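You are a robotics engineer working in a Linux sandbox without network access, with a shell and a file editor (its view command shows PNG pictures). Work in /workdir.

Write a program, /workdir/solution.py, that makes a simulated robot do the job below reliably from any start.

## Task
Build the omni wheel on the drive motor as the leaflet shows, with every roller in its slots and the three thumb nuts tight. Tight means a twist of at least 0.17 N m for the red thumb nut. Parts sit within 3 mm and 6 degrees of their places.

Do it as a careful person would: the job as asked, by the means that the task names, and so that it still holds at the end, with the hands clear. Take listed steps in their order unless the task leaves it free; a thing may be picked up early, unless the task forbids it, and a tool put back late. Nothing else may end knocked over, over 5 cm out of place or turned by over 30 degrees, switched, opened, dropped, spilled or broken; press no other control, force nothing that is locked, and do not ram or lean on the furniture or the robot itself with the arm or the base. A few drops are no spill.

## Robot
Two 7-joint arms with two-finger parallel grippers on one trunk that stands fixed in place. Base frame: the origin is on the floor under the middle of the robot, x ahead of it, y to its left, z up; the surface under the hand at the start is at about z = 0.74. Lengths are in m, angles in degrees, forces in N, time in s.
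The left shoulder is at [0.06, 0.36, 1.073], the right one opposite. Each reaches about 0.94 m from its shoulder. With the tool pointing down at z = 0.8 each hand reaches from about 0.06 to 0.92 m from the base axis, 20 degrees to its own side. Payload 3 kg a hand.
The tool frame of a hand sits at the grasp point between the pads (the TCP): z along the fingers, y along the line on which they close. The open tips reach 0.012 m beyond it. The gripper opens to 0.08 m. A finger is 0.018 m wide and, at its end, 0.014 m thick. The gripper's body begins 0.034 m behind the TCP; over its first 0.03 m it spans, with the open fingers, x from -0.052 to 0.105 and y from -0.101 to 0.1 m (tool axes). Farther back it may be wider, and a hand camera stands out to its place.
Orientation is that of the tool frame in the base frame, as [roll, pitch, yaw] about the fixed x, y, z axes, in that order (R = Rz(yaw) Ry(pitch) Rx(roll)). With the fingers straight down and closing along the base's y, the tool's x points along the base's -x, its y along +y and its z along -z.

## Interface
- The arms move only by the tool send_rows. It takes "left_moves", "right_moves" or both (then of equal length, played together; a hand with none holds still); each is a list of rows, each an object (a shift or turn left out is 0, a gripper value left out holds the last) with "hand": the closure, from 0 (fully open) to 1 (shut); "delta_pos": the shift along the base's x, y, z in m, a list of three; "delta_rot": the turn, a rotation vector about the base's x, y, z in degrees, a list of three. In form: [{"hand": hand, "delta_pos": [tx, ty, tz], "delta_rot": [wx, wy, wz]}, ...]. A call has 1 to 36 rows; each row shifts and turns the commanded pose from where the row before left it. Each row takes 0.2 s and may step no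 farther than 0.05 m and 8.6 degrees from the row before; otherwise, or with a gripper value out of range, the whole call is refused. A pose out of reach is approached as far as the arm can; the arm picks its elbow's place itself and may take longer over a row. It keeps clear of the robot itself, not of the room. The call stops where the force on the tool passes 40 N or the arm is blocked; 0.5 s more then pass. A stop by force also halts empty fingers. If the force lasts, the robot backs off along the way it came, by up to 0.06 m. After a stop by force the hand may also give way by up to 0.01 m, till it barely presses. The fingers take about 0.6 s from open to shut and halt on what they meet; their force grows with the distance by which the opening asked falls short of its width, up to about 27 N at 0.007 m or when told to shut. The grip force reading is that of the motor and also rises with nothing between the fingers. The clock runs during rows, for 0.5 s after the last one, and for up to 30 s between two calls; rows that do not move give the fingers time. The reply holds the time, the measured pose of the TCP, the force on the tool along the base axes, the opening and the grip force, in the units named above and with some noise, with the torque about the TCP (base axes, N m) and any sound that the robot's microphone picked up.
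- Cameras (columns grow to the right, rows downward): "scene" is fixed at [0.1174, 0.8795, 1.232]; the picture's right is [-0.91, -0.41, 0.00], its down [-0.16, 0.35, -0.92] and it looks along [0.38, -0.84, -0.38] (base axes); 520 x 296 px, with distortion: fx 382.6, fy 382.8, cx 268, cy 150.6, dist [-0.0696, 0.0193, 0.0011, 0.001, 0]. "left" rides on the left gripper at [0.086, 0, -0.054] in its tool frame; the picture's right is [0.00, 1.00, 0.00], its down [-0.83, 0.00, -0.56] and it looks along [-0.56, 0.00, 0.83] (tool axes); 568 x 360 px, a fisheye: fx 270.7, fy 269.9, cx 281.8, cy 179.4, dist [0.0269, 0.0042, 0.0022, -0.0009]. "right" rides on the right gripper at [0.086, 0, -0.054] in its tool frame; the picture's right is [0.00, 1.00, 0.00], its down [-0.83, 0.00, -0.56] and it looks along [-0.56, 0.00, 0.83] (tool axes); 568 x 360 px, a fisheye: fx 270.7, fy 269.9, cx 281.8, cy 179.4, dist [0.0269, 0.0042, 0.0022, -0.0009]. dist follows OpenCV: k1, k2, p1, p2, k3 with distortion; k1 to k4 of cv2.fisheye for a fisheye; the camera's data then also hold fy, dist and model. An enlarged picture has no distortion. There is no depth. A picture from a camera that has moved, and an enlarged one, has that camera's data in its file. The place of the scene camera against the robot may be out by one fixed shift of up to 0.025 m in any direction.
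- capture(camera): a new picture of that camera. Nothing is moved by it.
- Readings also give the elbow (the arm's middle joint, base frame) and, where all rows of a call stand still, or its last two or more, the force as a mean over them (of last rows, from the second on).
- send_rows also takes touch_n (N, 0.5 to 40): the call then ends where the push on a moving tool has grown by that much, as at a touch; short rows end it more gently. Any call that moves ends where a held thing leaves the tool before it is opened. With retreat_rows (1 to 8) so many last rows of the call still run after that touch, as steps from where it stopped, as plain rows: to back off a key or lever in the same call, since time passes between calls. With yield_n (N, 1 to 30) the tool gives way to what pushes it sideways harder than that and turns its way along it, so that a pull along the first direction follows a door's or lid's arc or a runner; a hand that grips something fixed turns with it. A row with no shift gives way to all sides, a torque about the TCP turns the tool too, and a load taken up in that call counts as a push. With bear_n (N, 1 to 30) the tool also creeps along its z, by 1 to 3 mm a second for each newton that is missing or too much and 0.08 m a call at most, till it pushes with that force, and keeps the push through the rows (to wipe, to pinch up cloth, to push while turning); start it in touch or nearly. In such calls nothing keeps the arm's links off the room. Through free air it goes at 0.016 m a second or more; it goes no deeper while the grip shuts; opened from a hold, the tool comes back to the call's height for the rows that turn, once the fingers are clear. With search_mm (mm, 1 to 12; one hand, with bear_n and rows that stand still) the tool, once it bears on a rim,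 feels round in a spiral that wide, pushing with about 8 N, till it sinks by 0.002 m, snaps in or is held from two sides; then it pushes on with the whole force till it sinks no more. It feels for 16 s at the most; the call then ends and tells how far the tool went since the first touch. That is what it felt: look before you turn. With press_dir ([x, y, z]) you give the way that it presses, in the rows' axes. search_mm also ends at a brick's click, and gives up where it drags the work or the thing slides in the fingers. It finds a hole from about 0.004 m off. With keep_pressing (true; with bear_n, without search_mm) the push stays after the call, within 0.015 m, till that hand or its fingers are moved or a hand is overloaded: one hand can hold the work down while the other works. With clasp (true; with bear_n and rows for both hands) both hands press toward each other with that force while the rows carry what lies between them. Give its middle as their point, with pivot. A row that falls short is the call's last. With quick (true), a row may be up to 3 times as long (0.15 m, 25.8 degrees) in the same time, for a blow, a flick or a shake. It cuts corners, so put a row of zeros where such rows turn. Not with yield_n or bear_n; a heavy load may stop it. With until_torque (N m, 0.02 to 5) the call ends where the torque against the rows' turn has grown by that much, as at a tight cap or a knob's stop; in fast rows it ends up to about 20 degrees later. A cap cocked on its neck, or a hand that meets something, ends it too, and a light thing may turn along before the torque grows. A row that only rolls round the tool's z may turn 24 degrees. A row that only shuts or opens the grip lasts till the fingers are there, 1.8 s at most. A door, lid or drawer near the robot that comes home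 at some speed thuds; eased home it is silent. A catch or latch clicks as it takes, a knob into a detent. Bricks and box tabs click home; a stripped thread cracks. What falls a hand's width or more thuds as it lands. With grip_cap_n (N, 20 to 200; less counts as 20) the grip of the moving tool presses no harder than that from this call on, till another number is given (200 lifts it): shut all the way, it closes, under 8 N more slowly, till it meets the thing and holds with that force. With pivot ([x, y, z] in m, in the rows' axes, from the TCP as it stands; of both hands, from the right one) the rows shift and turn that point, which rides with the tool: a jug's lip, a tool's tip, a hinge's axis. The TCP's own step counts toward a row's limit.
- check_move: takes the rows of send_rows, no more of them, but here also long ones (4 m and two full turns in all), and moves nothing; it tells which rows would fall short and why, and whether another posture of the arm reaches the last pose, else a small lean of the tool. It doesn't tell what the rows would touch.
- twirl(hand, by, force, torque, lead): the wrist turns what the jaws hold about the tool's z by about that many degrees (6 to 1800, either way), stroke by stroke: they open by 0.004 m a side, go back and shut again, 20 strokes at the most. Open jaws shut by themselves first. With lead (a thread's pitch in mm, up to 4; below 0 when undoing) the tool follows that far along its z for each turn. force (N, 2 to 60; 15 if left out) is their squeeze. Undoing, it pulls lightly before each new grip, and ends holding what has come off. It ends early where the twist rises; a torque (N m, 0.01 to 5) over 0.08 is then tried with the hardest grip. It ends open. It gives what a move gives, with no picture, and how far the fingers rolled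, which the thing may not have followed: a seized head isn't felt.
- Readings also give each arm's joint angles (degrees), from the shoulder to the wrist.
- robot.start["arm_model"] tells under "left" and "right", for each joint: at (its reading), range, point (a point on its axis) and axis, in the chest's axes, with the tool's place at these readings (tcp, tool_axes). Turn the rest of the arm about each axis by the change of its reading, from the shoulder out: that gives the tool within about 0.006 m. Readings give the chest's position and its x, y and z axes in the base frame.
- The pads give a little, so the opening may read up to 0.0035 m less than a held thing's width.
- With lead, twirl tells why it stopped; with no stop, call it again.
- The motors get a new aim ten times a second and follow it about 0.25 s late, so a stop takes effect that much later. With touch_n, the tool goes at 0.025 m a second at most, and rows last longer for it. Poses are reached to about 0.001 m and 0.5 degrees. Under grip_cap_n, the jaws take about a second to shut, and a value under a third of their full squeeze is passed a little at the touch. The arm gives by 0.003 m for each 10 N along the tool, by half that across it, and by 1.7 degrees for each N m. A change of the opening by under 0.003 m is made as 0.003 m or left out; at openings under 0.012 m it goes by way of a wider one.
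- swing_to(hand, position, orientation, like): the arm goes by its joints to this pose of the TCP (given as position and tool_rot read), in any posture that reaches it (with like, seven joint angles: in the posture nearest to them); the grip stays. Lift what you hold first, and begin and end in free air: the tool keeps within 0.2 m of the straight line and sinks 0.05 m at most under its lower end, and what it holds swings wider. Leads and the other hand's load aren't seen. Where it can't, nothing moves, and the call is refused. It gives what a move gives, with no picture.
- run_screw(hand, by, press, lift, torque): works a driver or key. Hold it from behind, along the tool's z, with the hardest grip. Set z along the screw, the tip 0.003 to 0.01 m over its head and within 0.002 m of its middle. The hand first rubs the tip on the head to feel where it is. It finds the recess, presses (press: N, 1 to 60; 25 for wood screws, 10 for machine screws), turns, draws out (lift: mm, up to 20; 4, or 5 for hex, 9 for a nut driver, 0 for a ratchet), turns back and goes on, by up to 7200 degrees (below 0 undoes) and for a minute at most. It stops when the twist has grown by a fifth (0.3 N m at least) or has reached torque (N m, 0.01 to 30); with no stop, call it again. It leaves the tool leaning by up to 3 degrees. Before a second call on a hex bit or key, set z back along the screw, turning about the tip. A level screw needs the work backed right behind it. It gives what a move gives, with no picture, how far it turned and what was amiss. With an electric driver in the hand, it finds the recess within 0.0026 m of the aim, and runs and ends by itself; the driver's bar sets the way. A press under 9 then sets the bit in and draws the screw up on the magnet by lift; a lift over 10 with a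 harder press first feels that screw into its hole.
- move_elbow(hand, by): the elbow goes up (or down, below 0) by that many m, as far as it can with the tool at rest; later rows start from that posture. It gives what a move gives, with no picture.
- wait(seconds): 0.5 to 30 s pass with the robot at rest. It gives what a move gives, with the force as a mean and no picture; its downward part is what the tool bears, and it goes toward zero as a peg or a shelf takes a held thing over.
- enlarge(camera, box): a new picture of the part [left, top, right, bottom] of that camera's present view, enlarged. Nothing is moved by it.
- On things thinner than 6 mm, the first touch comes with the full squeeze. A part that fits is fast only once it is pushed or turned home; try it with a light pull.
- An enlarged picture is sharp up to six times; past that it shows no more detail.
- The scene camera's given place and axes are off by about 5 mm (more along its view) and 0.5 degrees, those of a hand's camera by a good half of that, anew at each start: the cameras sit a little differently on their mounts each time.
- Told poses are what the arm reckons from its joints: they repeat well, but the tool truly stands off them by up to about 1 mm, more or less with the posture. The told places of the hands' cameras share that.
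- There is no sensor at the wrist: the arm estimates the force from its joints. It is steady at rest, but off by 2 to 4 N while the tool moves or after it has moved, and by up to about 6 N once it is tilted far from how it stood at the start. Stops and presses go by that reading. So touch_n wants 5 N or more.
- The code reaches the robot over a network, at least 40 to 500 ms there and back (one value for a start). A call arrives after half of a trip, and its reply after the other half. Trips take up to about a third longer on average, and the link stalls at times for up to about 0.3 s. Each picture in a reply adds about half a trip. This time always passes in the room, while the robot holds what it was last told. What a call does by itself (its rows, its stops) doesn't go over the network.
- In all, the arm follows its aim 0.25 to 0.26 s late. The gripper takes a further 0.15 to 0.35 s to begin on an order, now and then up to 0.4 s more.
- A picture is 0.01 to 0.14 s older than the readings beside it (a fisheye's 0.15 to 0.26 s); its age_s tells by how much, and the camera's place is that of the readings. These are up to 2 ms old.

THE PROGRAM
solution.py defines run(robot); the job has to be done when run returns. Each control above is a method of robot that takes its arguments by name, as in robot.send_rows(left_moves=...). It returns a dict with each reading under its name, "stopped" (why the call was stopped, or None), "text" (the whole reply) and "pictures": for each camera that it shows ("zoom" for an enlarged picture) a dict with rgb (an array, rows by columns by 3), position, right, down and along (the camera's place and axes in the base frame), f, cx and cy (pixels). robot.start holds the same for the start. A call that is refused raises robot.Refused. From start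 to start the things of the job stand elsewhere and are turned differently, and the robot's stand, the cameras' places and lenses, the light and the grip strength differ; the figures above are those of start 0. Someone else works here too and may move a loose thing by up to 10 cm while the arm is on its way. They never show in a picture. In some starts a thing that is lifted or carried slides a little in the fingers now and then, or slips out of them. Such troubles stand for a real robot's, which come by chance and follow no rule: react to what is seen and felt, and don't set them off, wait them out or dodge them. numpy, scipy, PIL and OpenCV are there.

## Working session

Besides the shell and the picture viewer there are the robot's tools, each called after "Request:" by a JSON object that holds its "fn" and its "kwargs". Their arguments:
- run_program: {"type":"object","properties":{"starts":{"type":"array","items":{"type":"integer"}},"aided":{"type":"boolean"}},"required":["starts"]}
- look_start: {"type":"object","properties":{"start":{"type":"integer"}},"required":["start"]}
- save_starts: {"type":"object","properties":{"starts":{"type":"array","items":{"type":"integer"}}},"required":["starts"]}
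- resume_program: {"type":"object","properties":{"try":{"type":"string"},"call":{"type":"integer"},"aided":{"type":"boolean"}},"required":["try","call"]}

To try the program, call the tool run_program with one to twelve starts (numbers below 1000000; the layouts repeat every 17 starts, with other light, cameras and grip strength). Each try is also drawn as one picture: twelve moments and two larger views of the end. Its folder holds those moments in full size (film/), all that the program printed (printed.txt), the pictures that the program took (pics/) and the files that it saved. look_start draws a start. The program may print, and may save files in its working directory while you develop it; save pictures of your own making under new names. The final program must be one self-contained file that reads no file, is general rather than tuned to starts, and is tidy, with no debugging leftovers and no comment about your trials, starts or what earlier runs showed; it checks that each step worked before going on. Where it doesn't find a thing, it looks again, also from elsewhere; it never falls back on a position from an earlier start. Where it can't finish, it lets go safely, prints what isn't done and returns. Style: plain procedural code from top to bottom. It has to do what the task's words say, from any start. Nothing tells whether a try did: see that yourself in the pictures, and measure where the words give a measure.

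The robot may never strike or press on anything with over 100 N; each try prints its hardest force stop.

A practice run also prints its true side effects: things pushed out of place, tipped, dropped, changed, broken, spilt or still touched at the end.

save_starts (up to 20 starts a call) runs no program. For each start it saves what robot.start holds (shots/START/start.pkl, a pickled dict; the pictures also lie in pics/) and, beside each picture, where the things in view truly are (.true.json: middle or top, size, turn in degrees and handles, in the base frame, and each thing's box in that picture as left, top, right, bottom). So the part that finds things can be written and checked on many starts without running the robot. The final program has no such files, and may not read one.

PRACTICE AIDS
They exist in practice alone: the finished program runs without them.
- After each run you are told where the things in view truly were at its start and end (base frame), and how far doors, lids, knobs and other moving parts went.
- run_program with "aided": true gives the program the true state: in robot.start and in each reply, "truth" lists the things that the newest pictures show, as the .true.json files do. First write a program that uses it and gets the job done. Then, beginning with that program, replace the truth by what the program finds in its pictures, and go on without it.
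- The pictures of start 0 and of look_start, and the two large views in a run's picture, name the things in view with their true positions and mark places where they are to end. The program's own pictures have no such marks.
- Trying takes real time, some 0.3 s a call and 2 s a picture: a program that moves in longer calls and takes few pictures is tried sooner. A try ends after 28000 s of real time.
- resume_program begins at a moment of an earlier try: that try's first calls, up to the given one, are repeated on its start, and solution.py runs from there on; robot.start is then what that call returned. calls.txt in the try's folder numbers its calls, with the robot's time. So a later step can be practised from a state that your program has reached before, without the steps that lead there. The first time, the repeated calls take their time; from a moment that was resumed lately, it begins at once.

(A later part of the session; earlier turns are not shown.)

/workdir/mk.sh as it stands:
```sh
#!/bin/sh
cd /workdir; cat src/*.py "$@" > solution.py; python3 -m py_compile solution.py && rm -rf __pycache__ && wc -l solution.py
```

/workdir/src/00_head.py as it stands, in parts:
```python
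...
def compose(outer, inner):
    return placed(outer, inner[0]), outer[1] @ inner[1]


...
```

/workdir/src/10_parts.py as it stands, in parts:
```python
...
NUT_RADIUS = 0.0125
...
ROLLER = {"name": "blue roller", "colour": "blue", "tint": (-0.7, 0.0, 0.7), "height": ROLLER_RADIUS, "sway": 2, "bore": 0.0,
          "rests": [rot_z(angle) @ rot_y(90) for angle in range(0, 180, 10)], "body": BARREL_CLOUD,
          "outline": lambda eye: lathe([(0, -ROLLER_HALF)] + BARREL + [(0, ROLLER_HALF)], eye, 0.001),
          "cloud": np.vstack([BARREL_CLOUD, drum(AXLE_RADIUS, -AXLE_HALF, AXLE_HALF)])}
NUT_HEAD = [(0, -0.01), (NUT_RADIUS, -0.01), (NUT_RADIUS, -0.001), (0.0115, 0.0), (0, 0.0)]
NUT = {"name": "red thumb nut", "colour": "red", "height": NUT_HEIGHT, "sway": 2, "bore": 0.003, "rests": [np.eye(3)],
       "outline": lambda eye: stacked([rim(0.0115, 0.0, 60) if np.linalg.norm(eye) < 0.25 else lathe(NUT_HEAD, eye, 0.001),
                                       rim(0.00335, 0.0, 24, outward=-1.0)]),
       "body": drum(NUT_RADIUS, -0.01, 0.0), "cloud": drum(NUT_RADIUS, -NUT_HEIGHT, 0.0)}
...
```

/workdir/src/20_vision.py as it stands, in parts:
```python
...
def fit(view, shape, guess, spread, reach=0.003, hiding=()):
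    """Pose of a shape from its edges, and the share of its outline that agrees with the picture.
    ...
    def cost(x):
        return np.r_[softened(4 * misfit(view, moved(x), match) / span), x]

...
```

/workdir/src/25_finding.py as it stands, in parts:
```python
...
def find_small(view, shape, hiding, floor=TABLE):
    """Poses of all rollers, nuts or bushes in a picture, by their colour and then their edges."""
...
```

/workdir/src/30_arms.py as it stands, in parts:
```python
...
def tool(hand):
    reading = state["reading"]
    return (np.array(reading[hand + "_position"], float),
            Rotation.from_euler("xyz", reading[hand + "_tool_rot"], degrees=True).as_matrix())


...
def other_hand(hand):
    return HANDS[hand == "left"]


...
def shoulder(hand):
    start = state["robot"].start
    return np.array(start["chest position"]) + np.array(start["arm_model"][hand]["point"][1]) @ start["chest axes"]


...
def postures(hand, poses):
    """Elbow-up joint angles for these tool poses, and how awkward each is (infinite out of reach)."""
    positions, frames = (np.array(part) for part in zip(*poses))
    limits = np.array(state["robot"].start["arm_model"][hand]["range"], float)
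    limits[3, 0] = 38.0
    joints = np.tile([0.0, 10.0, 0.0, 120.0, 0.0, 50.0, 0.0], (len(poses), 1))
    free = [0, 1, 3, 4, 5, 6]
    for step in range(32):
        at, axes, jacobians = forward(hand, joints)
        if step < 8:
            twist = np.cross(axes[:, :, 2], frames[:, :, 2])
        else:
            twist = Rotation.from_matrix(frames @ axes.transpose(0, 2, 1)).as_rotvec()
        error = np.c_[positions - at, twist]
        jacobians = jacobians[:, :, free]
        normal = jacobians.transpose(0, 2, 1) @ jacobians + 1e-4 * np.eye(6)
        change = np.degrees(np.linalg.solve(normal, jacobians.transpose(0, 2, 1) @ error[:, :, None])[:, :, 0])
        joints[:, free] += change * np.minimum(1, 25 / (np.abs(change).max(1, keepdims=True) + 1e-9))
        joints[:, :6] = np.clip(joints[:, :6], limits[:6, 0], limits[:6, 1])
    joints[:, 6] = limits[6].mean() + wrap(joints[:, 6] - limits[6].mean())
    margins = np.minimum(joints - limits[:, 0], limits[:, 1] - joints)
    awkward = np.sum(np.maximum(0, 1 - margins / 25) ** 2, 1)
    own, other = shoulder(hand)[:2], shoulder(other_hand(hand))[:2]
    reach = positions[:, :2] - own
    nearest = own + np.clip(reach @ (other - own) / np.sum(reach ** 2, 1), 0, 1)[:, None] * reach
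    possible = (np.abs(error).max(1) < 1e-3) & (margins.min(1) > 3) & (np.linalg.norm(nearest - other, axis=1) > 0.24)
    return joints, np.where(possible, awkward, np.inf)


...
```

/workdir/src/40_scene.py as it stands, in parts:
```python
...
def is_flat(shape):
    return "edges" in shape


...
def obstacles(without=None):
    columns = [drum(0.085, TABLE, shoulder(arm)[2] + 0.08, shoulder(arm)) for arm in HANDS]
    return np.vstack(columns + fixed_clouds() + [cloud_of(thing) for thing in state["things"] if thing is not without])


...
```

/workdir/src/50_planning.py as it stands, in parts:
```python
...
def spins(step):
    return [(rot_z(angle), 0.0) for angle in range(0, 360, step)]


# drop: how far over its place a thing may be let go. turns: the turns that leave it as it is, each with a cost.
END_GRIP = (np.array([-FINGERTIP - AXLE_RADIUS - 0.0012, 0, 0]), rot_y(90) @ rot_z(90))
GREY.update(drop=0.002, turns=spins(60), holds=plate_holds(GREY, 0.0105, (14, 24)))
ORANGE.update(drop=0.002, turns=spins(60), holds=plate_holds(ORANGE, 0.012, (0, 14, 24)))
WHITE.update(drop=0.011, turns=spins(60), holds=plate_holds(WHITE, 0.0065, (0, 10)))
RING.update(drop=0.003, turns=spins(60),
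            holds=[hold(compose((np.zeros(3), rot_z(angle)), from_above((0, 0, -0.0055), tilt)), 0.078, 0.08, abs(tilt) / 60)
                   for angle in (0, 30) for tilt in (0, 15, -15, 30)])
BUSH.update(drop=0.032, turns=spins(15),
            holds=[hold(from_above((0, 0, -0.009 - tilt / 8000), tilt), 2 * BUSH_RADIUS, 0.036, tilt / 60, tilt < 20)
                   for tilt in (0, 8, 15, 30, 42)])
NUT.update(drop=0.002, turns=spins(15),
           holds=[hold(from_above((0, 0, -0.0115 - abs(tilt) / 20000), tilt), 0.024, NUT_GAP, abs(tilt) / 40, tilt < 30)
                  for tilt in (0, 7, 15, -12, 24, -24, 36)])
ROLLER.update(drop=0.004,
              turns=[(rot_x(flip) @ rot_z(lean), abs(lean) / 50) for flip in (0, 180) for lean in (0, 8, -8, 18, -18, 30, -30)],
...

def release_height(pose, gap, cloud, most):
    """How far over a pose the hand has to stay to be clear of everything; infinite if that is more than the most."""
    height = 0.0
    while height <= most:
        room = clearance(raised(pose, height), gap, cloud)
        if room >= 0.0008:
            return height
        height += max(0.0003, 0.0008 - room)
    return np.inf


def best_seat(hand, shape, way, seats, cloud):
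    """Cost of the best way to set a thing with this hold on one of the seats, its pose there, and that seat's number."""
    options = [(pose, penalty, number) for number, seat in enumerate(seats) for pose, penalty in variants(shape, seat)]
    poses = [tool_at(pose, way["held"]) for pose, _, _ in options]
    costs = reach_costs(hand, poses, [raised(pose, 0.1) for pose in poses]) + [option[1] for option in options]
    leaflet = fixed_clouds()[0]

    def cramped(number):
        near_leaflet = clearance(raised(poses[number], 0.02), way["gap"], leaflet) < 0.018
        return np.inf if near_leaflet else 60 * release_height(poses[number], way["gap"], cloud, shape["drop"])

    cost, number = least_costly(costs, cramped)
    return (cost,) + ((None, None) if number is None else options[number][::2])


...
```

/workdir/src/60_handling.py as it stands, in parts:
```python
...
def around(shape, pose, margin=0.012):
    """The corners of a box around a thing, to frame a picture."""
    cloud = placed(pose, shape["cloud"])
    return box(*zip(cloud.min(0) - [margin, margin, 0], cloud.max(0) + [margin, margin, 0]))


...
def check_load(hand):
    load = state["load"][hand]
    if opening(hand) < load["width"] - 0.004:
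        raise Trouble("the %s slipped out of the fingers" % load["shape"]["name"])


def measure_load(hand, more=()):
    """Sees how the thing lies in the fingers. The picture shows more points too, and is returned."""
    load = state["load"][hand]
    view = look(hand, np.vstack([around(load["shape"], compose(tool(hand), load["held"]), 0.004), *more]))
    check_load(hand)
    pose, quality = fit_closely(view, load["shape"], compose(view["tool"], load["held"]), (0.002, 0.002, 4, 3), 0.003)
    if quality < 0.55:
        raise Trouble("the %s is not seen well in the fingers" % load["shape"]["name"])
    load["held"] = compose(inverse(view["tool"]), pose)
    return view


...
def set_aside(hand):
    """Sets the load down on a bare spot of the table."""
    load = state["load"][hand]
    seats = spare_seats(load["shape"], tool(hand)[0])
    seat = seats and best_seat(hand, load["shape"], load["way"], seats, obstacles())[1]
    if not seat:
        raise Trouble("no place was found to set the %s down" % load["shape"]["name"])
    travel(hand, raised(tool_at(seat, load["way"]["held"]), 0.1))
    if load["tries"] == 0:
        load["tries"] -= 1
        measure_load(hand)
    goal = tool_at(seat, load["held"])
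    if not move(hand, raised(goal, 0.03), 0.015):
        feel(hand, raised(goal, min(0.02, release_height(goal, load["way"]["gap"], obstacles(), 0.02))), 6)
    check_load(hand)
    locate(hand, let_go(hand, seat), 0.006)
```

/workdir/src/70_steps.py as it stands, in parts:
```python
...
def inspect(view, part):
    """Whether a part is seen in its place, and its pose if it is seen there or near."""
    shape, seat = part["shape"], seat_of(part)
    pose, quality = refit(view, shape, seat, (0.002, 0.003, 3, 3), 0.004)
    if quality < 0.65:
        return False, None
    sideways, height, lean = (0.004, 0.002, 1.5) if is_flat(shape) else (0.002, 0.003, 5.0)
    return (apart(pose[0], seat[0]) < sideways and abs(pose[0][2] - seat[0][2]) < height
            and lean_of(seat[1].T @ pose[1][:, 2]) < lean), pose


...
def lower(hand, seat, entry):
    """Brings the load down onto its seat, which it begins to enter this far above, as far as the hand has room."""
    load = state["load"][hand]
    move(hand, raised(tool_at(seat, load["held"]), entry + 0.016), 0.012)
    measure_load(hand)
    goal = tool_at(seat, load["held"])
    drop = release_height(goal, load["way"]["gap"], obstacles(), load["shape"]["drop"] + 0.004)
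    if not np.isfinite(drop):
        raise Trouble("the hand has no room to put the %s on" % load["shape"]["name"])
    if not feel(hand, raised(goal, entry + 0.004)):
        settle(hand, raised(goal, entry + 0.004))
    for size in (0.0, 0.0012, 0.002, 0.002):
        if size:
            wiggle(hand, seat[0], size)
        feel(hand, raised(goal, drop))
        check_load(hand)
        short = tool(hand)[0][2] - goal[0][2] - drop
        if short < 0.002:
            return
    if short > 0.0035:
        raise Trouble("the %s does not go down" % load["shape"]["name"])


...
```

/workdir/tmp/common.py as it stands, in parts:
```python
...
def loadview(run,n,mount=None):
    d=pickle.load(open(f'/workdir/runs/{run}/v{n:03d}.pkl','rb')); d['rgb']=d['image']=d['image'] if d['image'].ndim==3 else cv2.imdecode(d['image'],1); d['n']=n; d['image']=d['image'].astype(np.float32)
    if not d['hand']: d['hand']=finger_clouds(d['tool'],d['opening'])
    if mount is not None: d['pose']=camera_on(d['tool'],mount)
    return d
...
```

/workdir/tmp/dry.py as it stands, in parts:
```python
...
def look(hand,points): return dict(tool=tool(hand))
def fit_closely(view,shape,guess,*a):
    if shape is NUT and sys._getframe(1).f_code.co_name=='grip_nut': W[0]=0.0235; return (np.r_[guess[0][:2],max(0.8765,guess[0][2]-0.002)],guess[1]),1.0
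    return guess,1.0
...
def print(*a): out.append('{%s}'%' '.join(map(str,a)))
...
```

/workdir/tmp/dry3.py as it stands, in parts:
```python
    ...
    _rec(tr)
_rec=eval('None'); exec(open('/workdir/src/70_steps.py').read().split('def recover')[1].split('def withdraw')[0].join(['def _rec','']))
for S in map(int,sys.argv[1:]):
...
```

```bash
cd /workdir; python3 - <<'E'
import re
def sub(fn,a,b,cnt=1):
    s=open('src/'+fn).read(); assert s.count(a)>=1,(fn,a); s=s.replace(a,b) if cnt==0 else s.replace(a,b,cnt); open('src/'+fn,'w').write(s)
sub('10_parts.py','''NUT_HEAD = [(0, -0.01), (NUT_RADIUS, -0.01), (NUT_RADIUS, -0.001), (0.0115, 0.0), (0, 0.0)]''',
 '''NUT_HEAD = [(0, -0.01), (0.0122, -0.01), (0.0122, -0.001), (0.0115, 0.0), (0, 0.0)]''')
sub('10_parts.py','np.linalg.norm(eye) < 0.25','np.linalg.norm(eye) < 0.165')
sub('30_arms.py','''    limits[3, 0] = 38.0
''','''    limits[0, 1], limits[3, 0] = 71.0, 38.0
''')
sub('30_arms.py','''    own, other = shoulder(hand)[:2], shoulder(other_hand(hand))[:2]
    reach = positions[:, :2] - own
    nearest = own + np.clip(reach @ (other - own) / np.sum(reach ** 2, 1), 0, 1)[:, None] * reach
    possible = (np.abs(error).max(1) < 1e-3) & (margins.min(1) > 3) & (np.linalg.norm(nearest - other, axis=1) > 0.24)
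''','''    possible = (np.abs(error).max(1) < 1e-3) & (margins.min(1) > 3)
''')
sub('50_planning.py','''# drop: how far over its place a thing may be let go. turns: the turns that leave it as it is, each with a cost.
''','''# drop: how far over its place a thing is let go, at the least and at the most. turns: the turns that leave it as it is,
# each with a cost. play: how far it may be seen off its place, sideways, in height and in lean.
''')
s=open('src/50_planning.py').read()
s=s.replace('GREY.update(drop=0.002, turns=spins(60), holds','FLAT = {"turns": spins(60), "play": (0.004, 0.002, 1.5)}\nGREY.update(FLAT, drop=(0.0, 0.002), holds')
s=s.replace('ORANGE.update(drop=0.002, turns=spins(60), holds','ORANGE.update(FLAT, drop=(0.0, 0.002), holds')
s=s.replace('WHITE.update(drop=0.011, turns=spins(60), holds','WHITE.update(FLAT, drop=(0.0, 0.011), holds')
s=s.replace('RING.update(drop=0.003, turns=spins(60),','RING.update(FLAT, drop=(0.0, 0.003),')
s=s.replace('BUSH.update(drop=0.032, turns=spins(15),','BUSH.update(drop=(0.029, 0.032), turns=spins(15), play=(0.003, 0.003, 5.0),')
s=s.replace('NUT.update(drop=0.002, turns=spins(15),','NUT.update(drop=(0.0, 0.002), turns=spins(15), play=(0.003, 0.004, 9.0),')
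s=s.replace('ROLLER.update(drop=0.004,','ROLLER.update(drop=(0.0, 0.004), play=(0.002, 0.003, 5.0),')
s=s.replace('''def release_height(pose, gap, cloud, most):
    """How far over a pose the hand has to stay to be clear of everything; infinite if that is more than the most."""
    height = 0.0
''','''def release_height(pose, gap, cloud, least, most):
    """How far over a pose the hand has to stay to be clear of everything; infinite if that is more than the most."""
    height = least
''')
s=s.replace('''def best_seat(hand, shape, way, seats, cloud):
''','''def best_seat(hand, shape, way, seats, cloud):
''')
s=s.replace('''release_height(poses[number], way["gap"], cloud, shape["drop"])''','''release_height(poses[number], way["gap"], cloud, *shape["drop"])''')
open('src/50_planning.py','w').write(s)
sub('60_handling.py','obstacles(), 0.02))), 6)','obstacles(), 0.0, 0.02))), 6)')
sub('70_steps.py','''    drop = release_height(goal, load["way"]["gap"], obstacles(), load["shape"]["drop"] + 0.004)
''','''    least, most = load["shape"]["drop"]
    drop = release_height(goal, load["way"]["gap"], obstacles(), least, most + 0.004)
''')
sub('70_steps.py','''    sideways, height, lean = (0.004, 0.002, 1.5) if is_flat(shape) else (0.002, 0.003, 5.0)
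''','''    sideways, height, lean = shape["play"]
''')
sub('60_handling.py','''    view = look(hand, np.vstack([around(load["shape"], compose(tool(hand), load["held"]), 0.004), *more]))
    check_load(hand)
    pose, quality = fit_closely(view, load["shape"], compose(view["tool"], load["held"]), (0.002, 0.002, 4, 3), 0.003)
''','''    view = look(hand, np.vstack([around(load["shape"], compose(tool(hand), load["held"]), 0.007), *more]))
    check_load(hand)
    pose, quality = None, -1.0
    for slide in ((0, 0, 0), (0.007, 0, 0.003), (-0.007, 0, 0.003), (0, 0, 0.007)):
        if quality < 0.8:
            guess = compose(view["tool"], (load["held"][0] + slide, load["held"][1]))
            pose, quality = max((pose, quality), fit_closely(view, load["shape"], guess, (0.002, 0.002, 4, 3), 0.003),
                                key=lambda result: result[1])
''')
E
cat > tmp/t1.py <<'E'
exec(open('/workdir/tmp/common.py').read())
v=loadview('019_start17',85); name,g,p,q=pickle.load(open('/workdir/runs/019_start17/f085.pkl','rb'))
for slide in ((0, 0, 0), (0.007, 0, 0.003), (-0.007, 0, 0.003), (0, 0, 0.007)):
    gg=(g[0]+v['tool'][1]@slide,g[1]); pp,qq=fit_closely(v,ROLLER,gg,(0.002,0.002,4,3),0.003); print(slide,qq,v['tool'][1].T@(pp[0]-g[0])*1000)
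import os
for R in (0.0125,0.0122):
    NUT_HEAD[1]=(R,-0.01);NUT_HEAD[2]=(R,-0.001)
    for run in ('019_start17','019_start20','019_start22','019_start26'):
        out=[]
        for n in (9,10,11):
            v=loadview(run,n)
            for p in find_small(v,NUT,[]):
                out.append((np.round(p[0]*1000).tolist(), round(fit(v,NUT,p,(0.003, 0.002, 0.3, 8), 0.003)[1],2)))
        print(R,run,out)
E
python3 tmp/t1.py; python3 tmp/dry.py 1 2 3 6 9 10 11 12 13 14 2>&1 | tail -30 | cut -c1-200
```

```text
(0, 0, 0) 0.15476190476190477 [ 3.07 -0.43 -4.73]
(0.007, 0, 0.003) 0.9611650485436893 [ 6.49 -0.35  3.44]
(-0.007, 0, 0.003) 0.18 [-9.46  3.92  0.16]
(0, 0, 0.007) 0.9611650485436893 [ 6.48 -0.35  3.44]
0.0125 019_start17 [([581.0, -163.0, 756.0], np.float64(0.94)), ([282.0, -124.0, 756.0], np.float64(0.98)), ([525.0, -24.0, 756.0], np.float64(0.98)), ([581.0, -163.0, 756.0], np.float64(1.0)), ([281.0, -124.0, 756.0], np.float64(1.0)), ([524.0, -23.0, 756.0], np.float64(0.98))]
0.0125 019_start20 [([657.0, -249.0, 756.0], np.float64(0.98)), ([577.0, 10.0, 756.0], np.float64(0.93)), ([594.0, -382.0, 756.0], np.float64(1.0)), ([657.0, -248.0, 756.0], np.float64(1.0)), ([577.0, 11.0, 756.0], np.float64(1.0))]
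0.0125 019_start22 [([579.0, -181.0, 756.0], np.float64(1.0)), ([561.0, -52.0, 756.0], np.float64(0.98)), ([450.0, -405.0, 757.0], np.float64(1.0)), ([581.0, -181.0, 756.0], np.float64(1.0)), ([562.0, -53.0, 756.0], np.float64(1.0))]
0.0125 019_start26 [([312.0, -198.0, 756.0], np.float64(1.0)), ([397.0, 49.0, 756.0], np.float64(0.98)), ([358.0, -302.0, 756.0], np.float64(1.0)), ([311.0, -199.0, 756.0], np.float64(1.0))]
0.0122 019_start17 [([581.0, -163.0, 756.0], np.float64(0.92)), ([282.0, -124.0, 756.0], np.float64(0.96)), ([525.0, -24.0, 756.0], np.float64(0.97)), ([581.0, -163.0, 756.0], np.float64(1.0)), ([281.0, -124.0, 756.0], np.float64(1.0)), ([524.0, -23.0, 756.0], np.float64(0.97))]
0.0122 019_start20 [([657.0, -249.0, 756.0], np.float64(0.96)), ([577.0, 10.0, 756.0], np.float64(0.92)), ([594.0, -382.0, 756.0], np.float64(1.0)), ([657.0, -248.0, 756.0], np.float64(1.0)), ([577.0, 11.0, 756.0], np.float64(1.0))]
0.0122 019_start22 [([579.0, -180.0, 756.0], np.float64(1.0)), ([561.0, -52.0, 756.0], np.float64(0.99)), ([451.0, -405.0, 757.0], np.float64(0.97)), ([581.0, -181.0, 756.0], np.float64(1.0)), ([562.0, -53.0, 757.0], np.float64(1.0))]
0.0122 019_start26 [([312.0, -198.0, 756.0], np.float64(1.0)), ([397.0, 49.0, 756.0], np.float64(0.97)), ([358.0, -302.0, 756.0], np.float64(1.0)), ([311.0, -199.0, 756.0], np.float64(1.0))]
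1 34s swings 73 (search 0 bare 130) brL3.8/0 [aside 126]blL2.3/8 grL2.4/14 blL1.6/0 blL2.0/0 blL2.0/0 blL2.0/8 blL2.2/0 blL2.3/0 orL1.9/0 blL2.3/0 blL2.4/18 blL2.5/18 blL2.6/0 blR2.6/0 [aside 157]blR2
2 30s swings 79 (search 0 bare 161) brL3.7/1 grL2.3/15 blL1.6/8 blL1.7/0 blL2.0/0 blL2.1/0 blL2.1/0 blL2.4/0 orL1.9/0 blL2.5/0 blR2.6/0 blR2.8/18 blR2.1/0 blR3.2/30 [aside 166]blR2.4/13 blR2.2/0 whL3.
3 33s swings 78 (search 0 bare 197) brL4.9/15 [aside 120]reL1.5/0 grL2.6/14 blL2.0/0 blL2.2/0 blL2.4/0 blR2.6/0 blR2.0/0 blR2.5/18 orR2.0/0 blR2.8/30 blR2.8/8 blR3.2/30 blR3.1/30 blR3.3/30 blL3.6/8 wh
6 29s swings 73 (search 0 bare 182) brR3.2/0 grR2.7/24 blR1.8/0 blR2.0/0 blR2.0/0 blR2.0/0 blR2.1/0 blR2.1/0 orR1.9/0 blR2.3/8 blR2.3/8 blR2.4/0 blR2.5/8 blR2.8/30 [aside 132]blR2.1/32 blR2.8/30 whL3.
9 32s swings 77 (search 0 bare 156) brL3.4/0 [aside 151]blL2.0/0 [aside 80]blR1.8/8 grR2.8/14 blR2.0/0 blR2.0/0 blR1.9/0 blR2.0/0 blR2.0/0 blR2.0/0 orR2.2/0 blR2.2/8 blR2.2/8 blR2.2/8 blR2.7/30 blR3.0
10 38s swings 78 (search 0 bare 187) brL3.2/0 grL2.5/24 blL2.2/0 blL2.3/8 blL2.4/18 blR2.6/0 blR2.0/0 blR2.4/8 orR2.1/0 blR2.4/18 blR2.6/30 blR2.8/30 blR2.8/30 blR2.9/0 blR3.1/30 whL3.2/0 meL2.5/0 reL
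11 34s swings 76 (search 0 bare 135) brL4.6/15 grL2.4/14 blL1.5/8 blL1.6/8 blL1.9/0 blR2.6/0 blR2.1/0 blR2.0/0 orR2.2/0 blR2.2/8 blR2.3/30 blR2.5/8 blR2.6/18 blR2.6/30 blR2.6/8 whL3.3/0 meL2.2/0 reL2.
12 45s swings 101 (search 0 bare 192) brL3.0/0 [aside 143]blR3.1/8 [aside 161]meL3.6/15 grL2.7/23 blL1.9/0 blL2.1/0 blL2.4/0 blL2.3/18 blL2.5/0 blL2.9/30 orL2.0/0 blR2.6/0 blR2.5/8 blR2.8/30 blR3.1/30
13 37s swings 87 (search 0 bare 181) [aside 357]brL4.7/42 brL4.4/15 [aside 169]blL2.7/33 grL2.9/23 blL1.6/8 blL1.9/0 blL2.0/0 blL2.2/0 blL2.4/0 blL3.1/18 orL2.0/0 blR2.6/0 blR2.7/18 blR3.0/30 blR2.9/3
14 35s swings 72 (search 0 bare 138) brR3.8/8 grR2.8/15 blR1.8/8 blR2.0/0 blR1.9/0 blR2.0/0 blR2.0/0 blR2.2/0 orR2.3/0 blR2.2/8 blR2.5/0 blR2.5/18 blR2.6/18 blR2.7/30 blR3.1/30 whL3.3/10 meL2.4/14 reL
```

```bash
cd /workdir; ./mk.sh dev/hooks.py
```

```text
1774 solution.py
```

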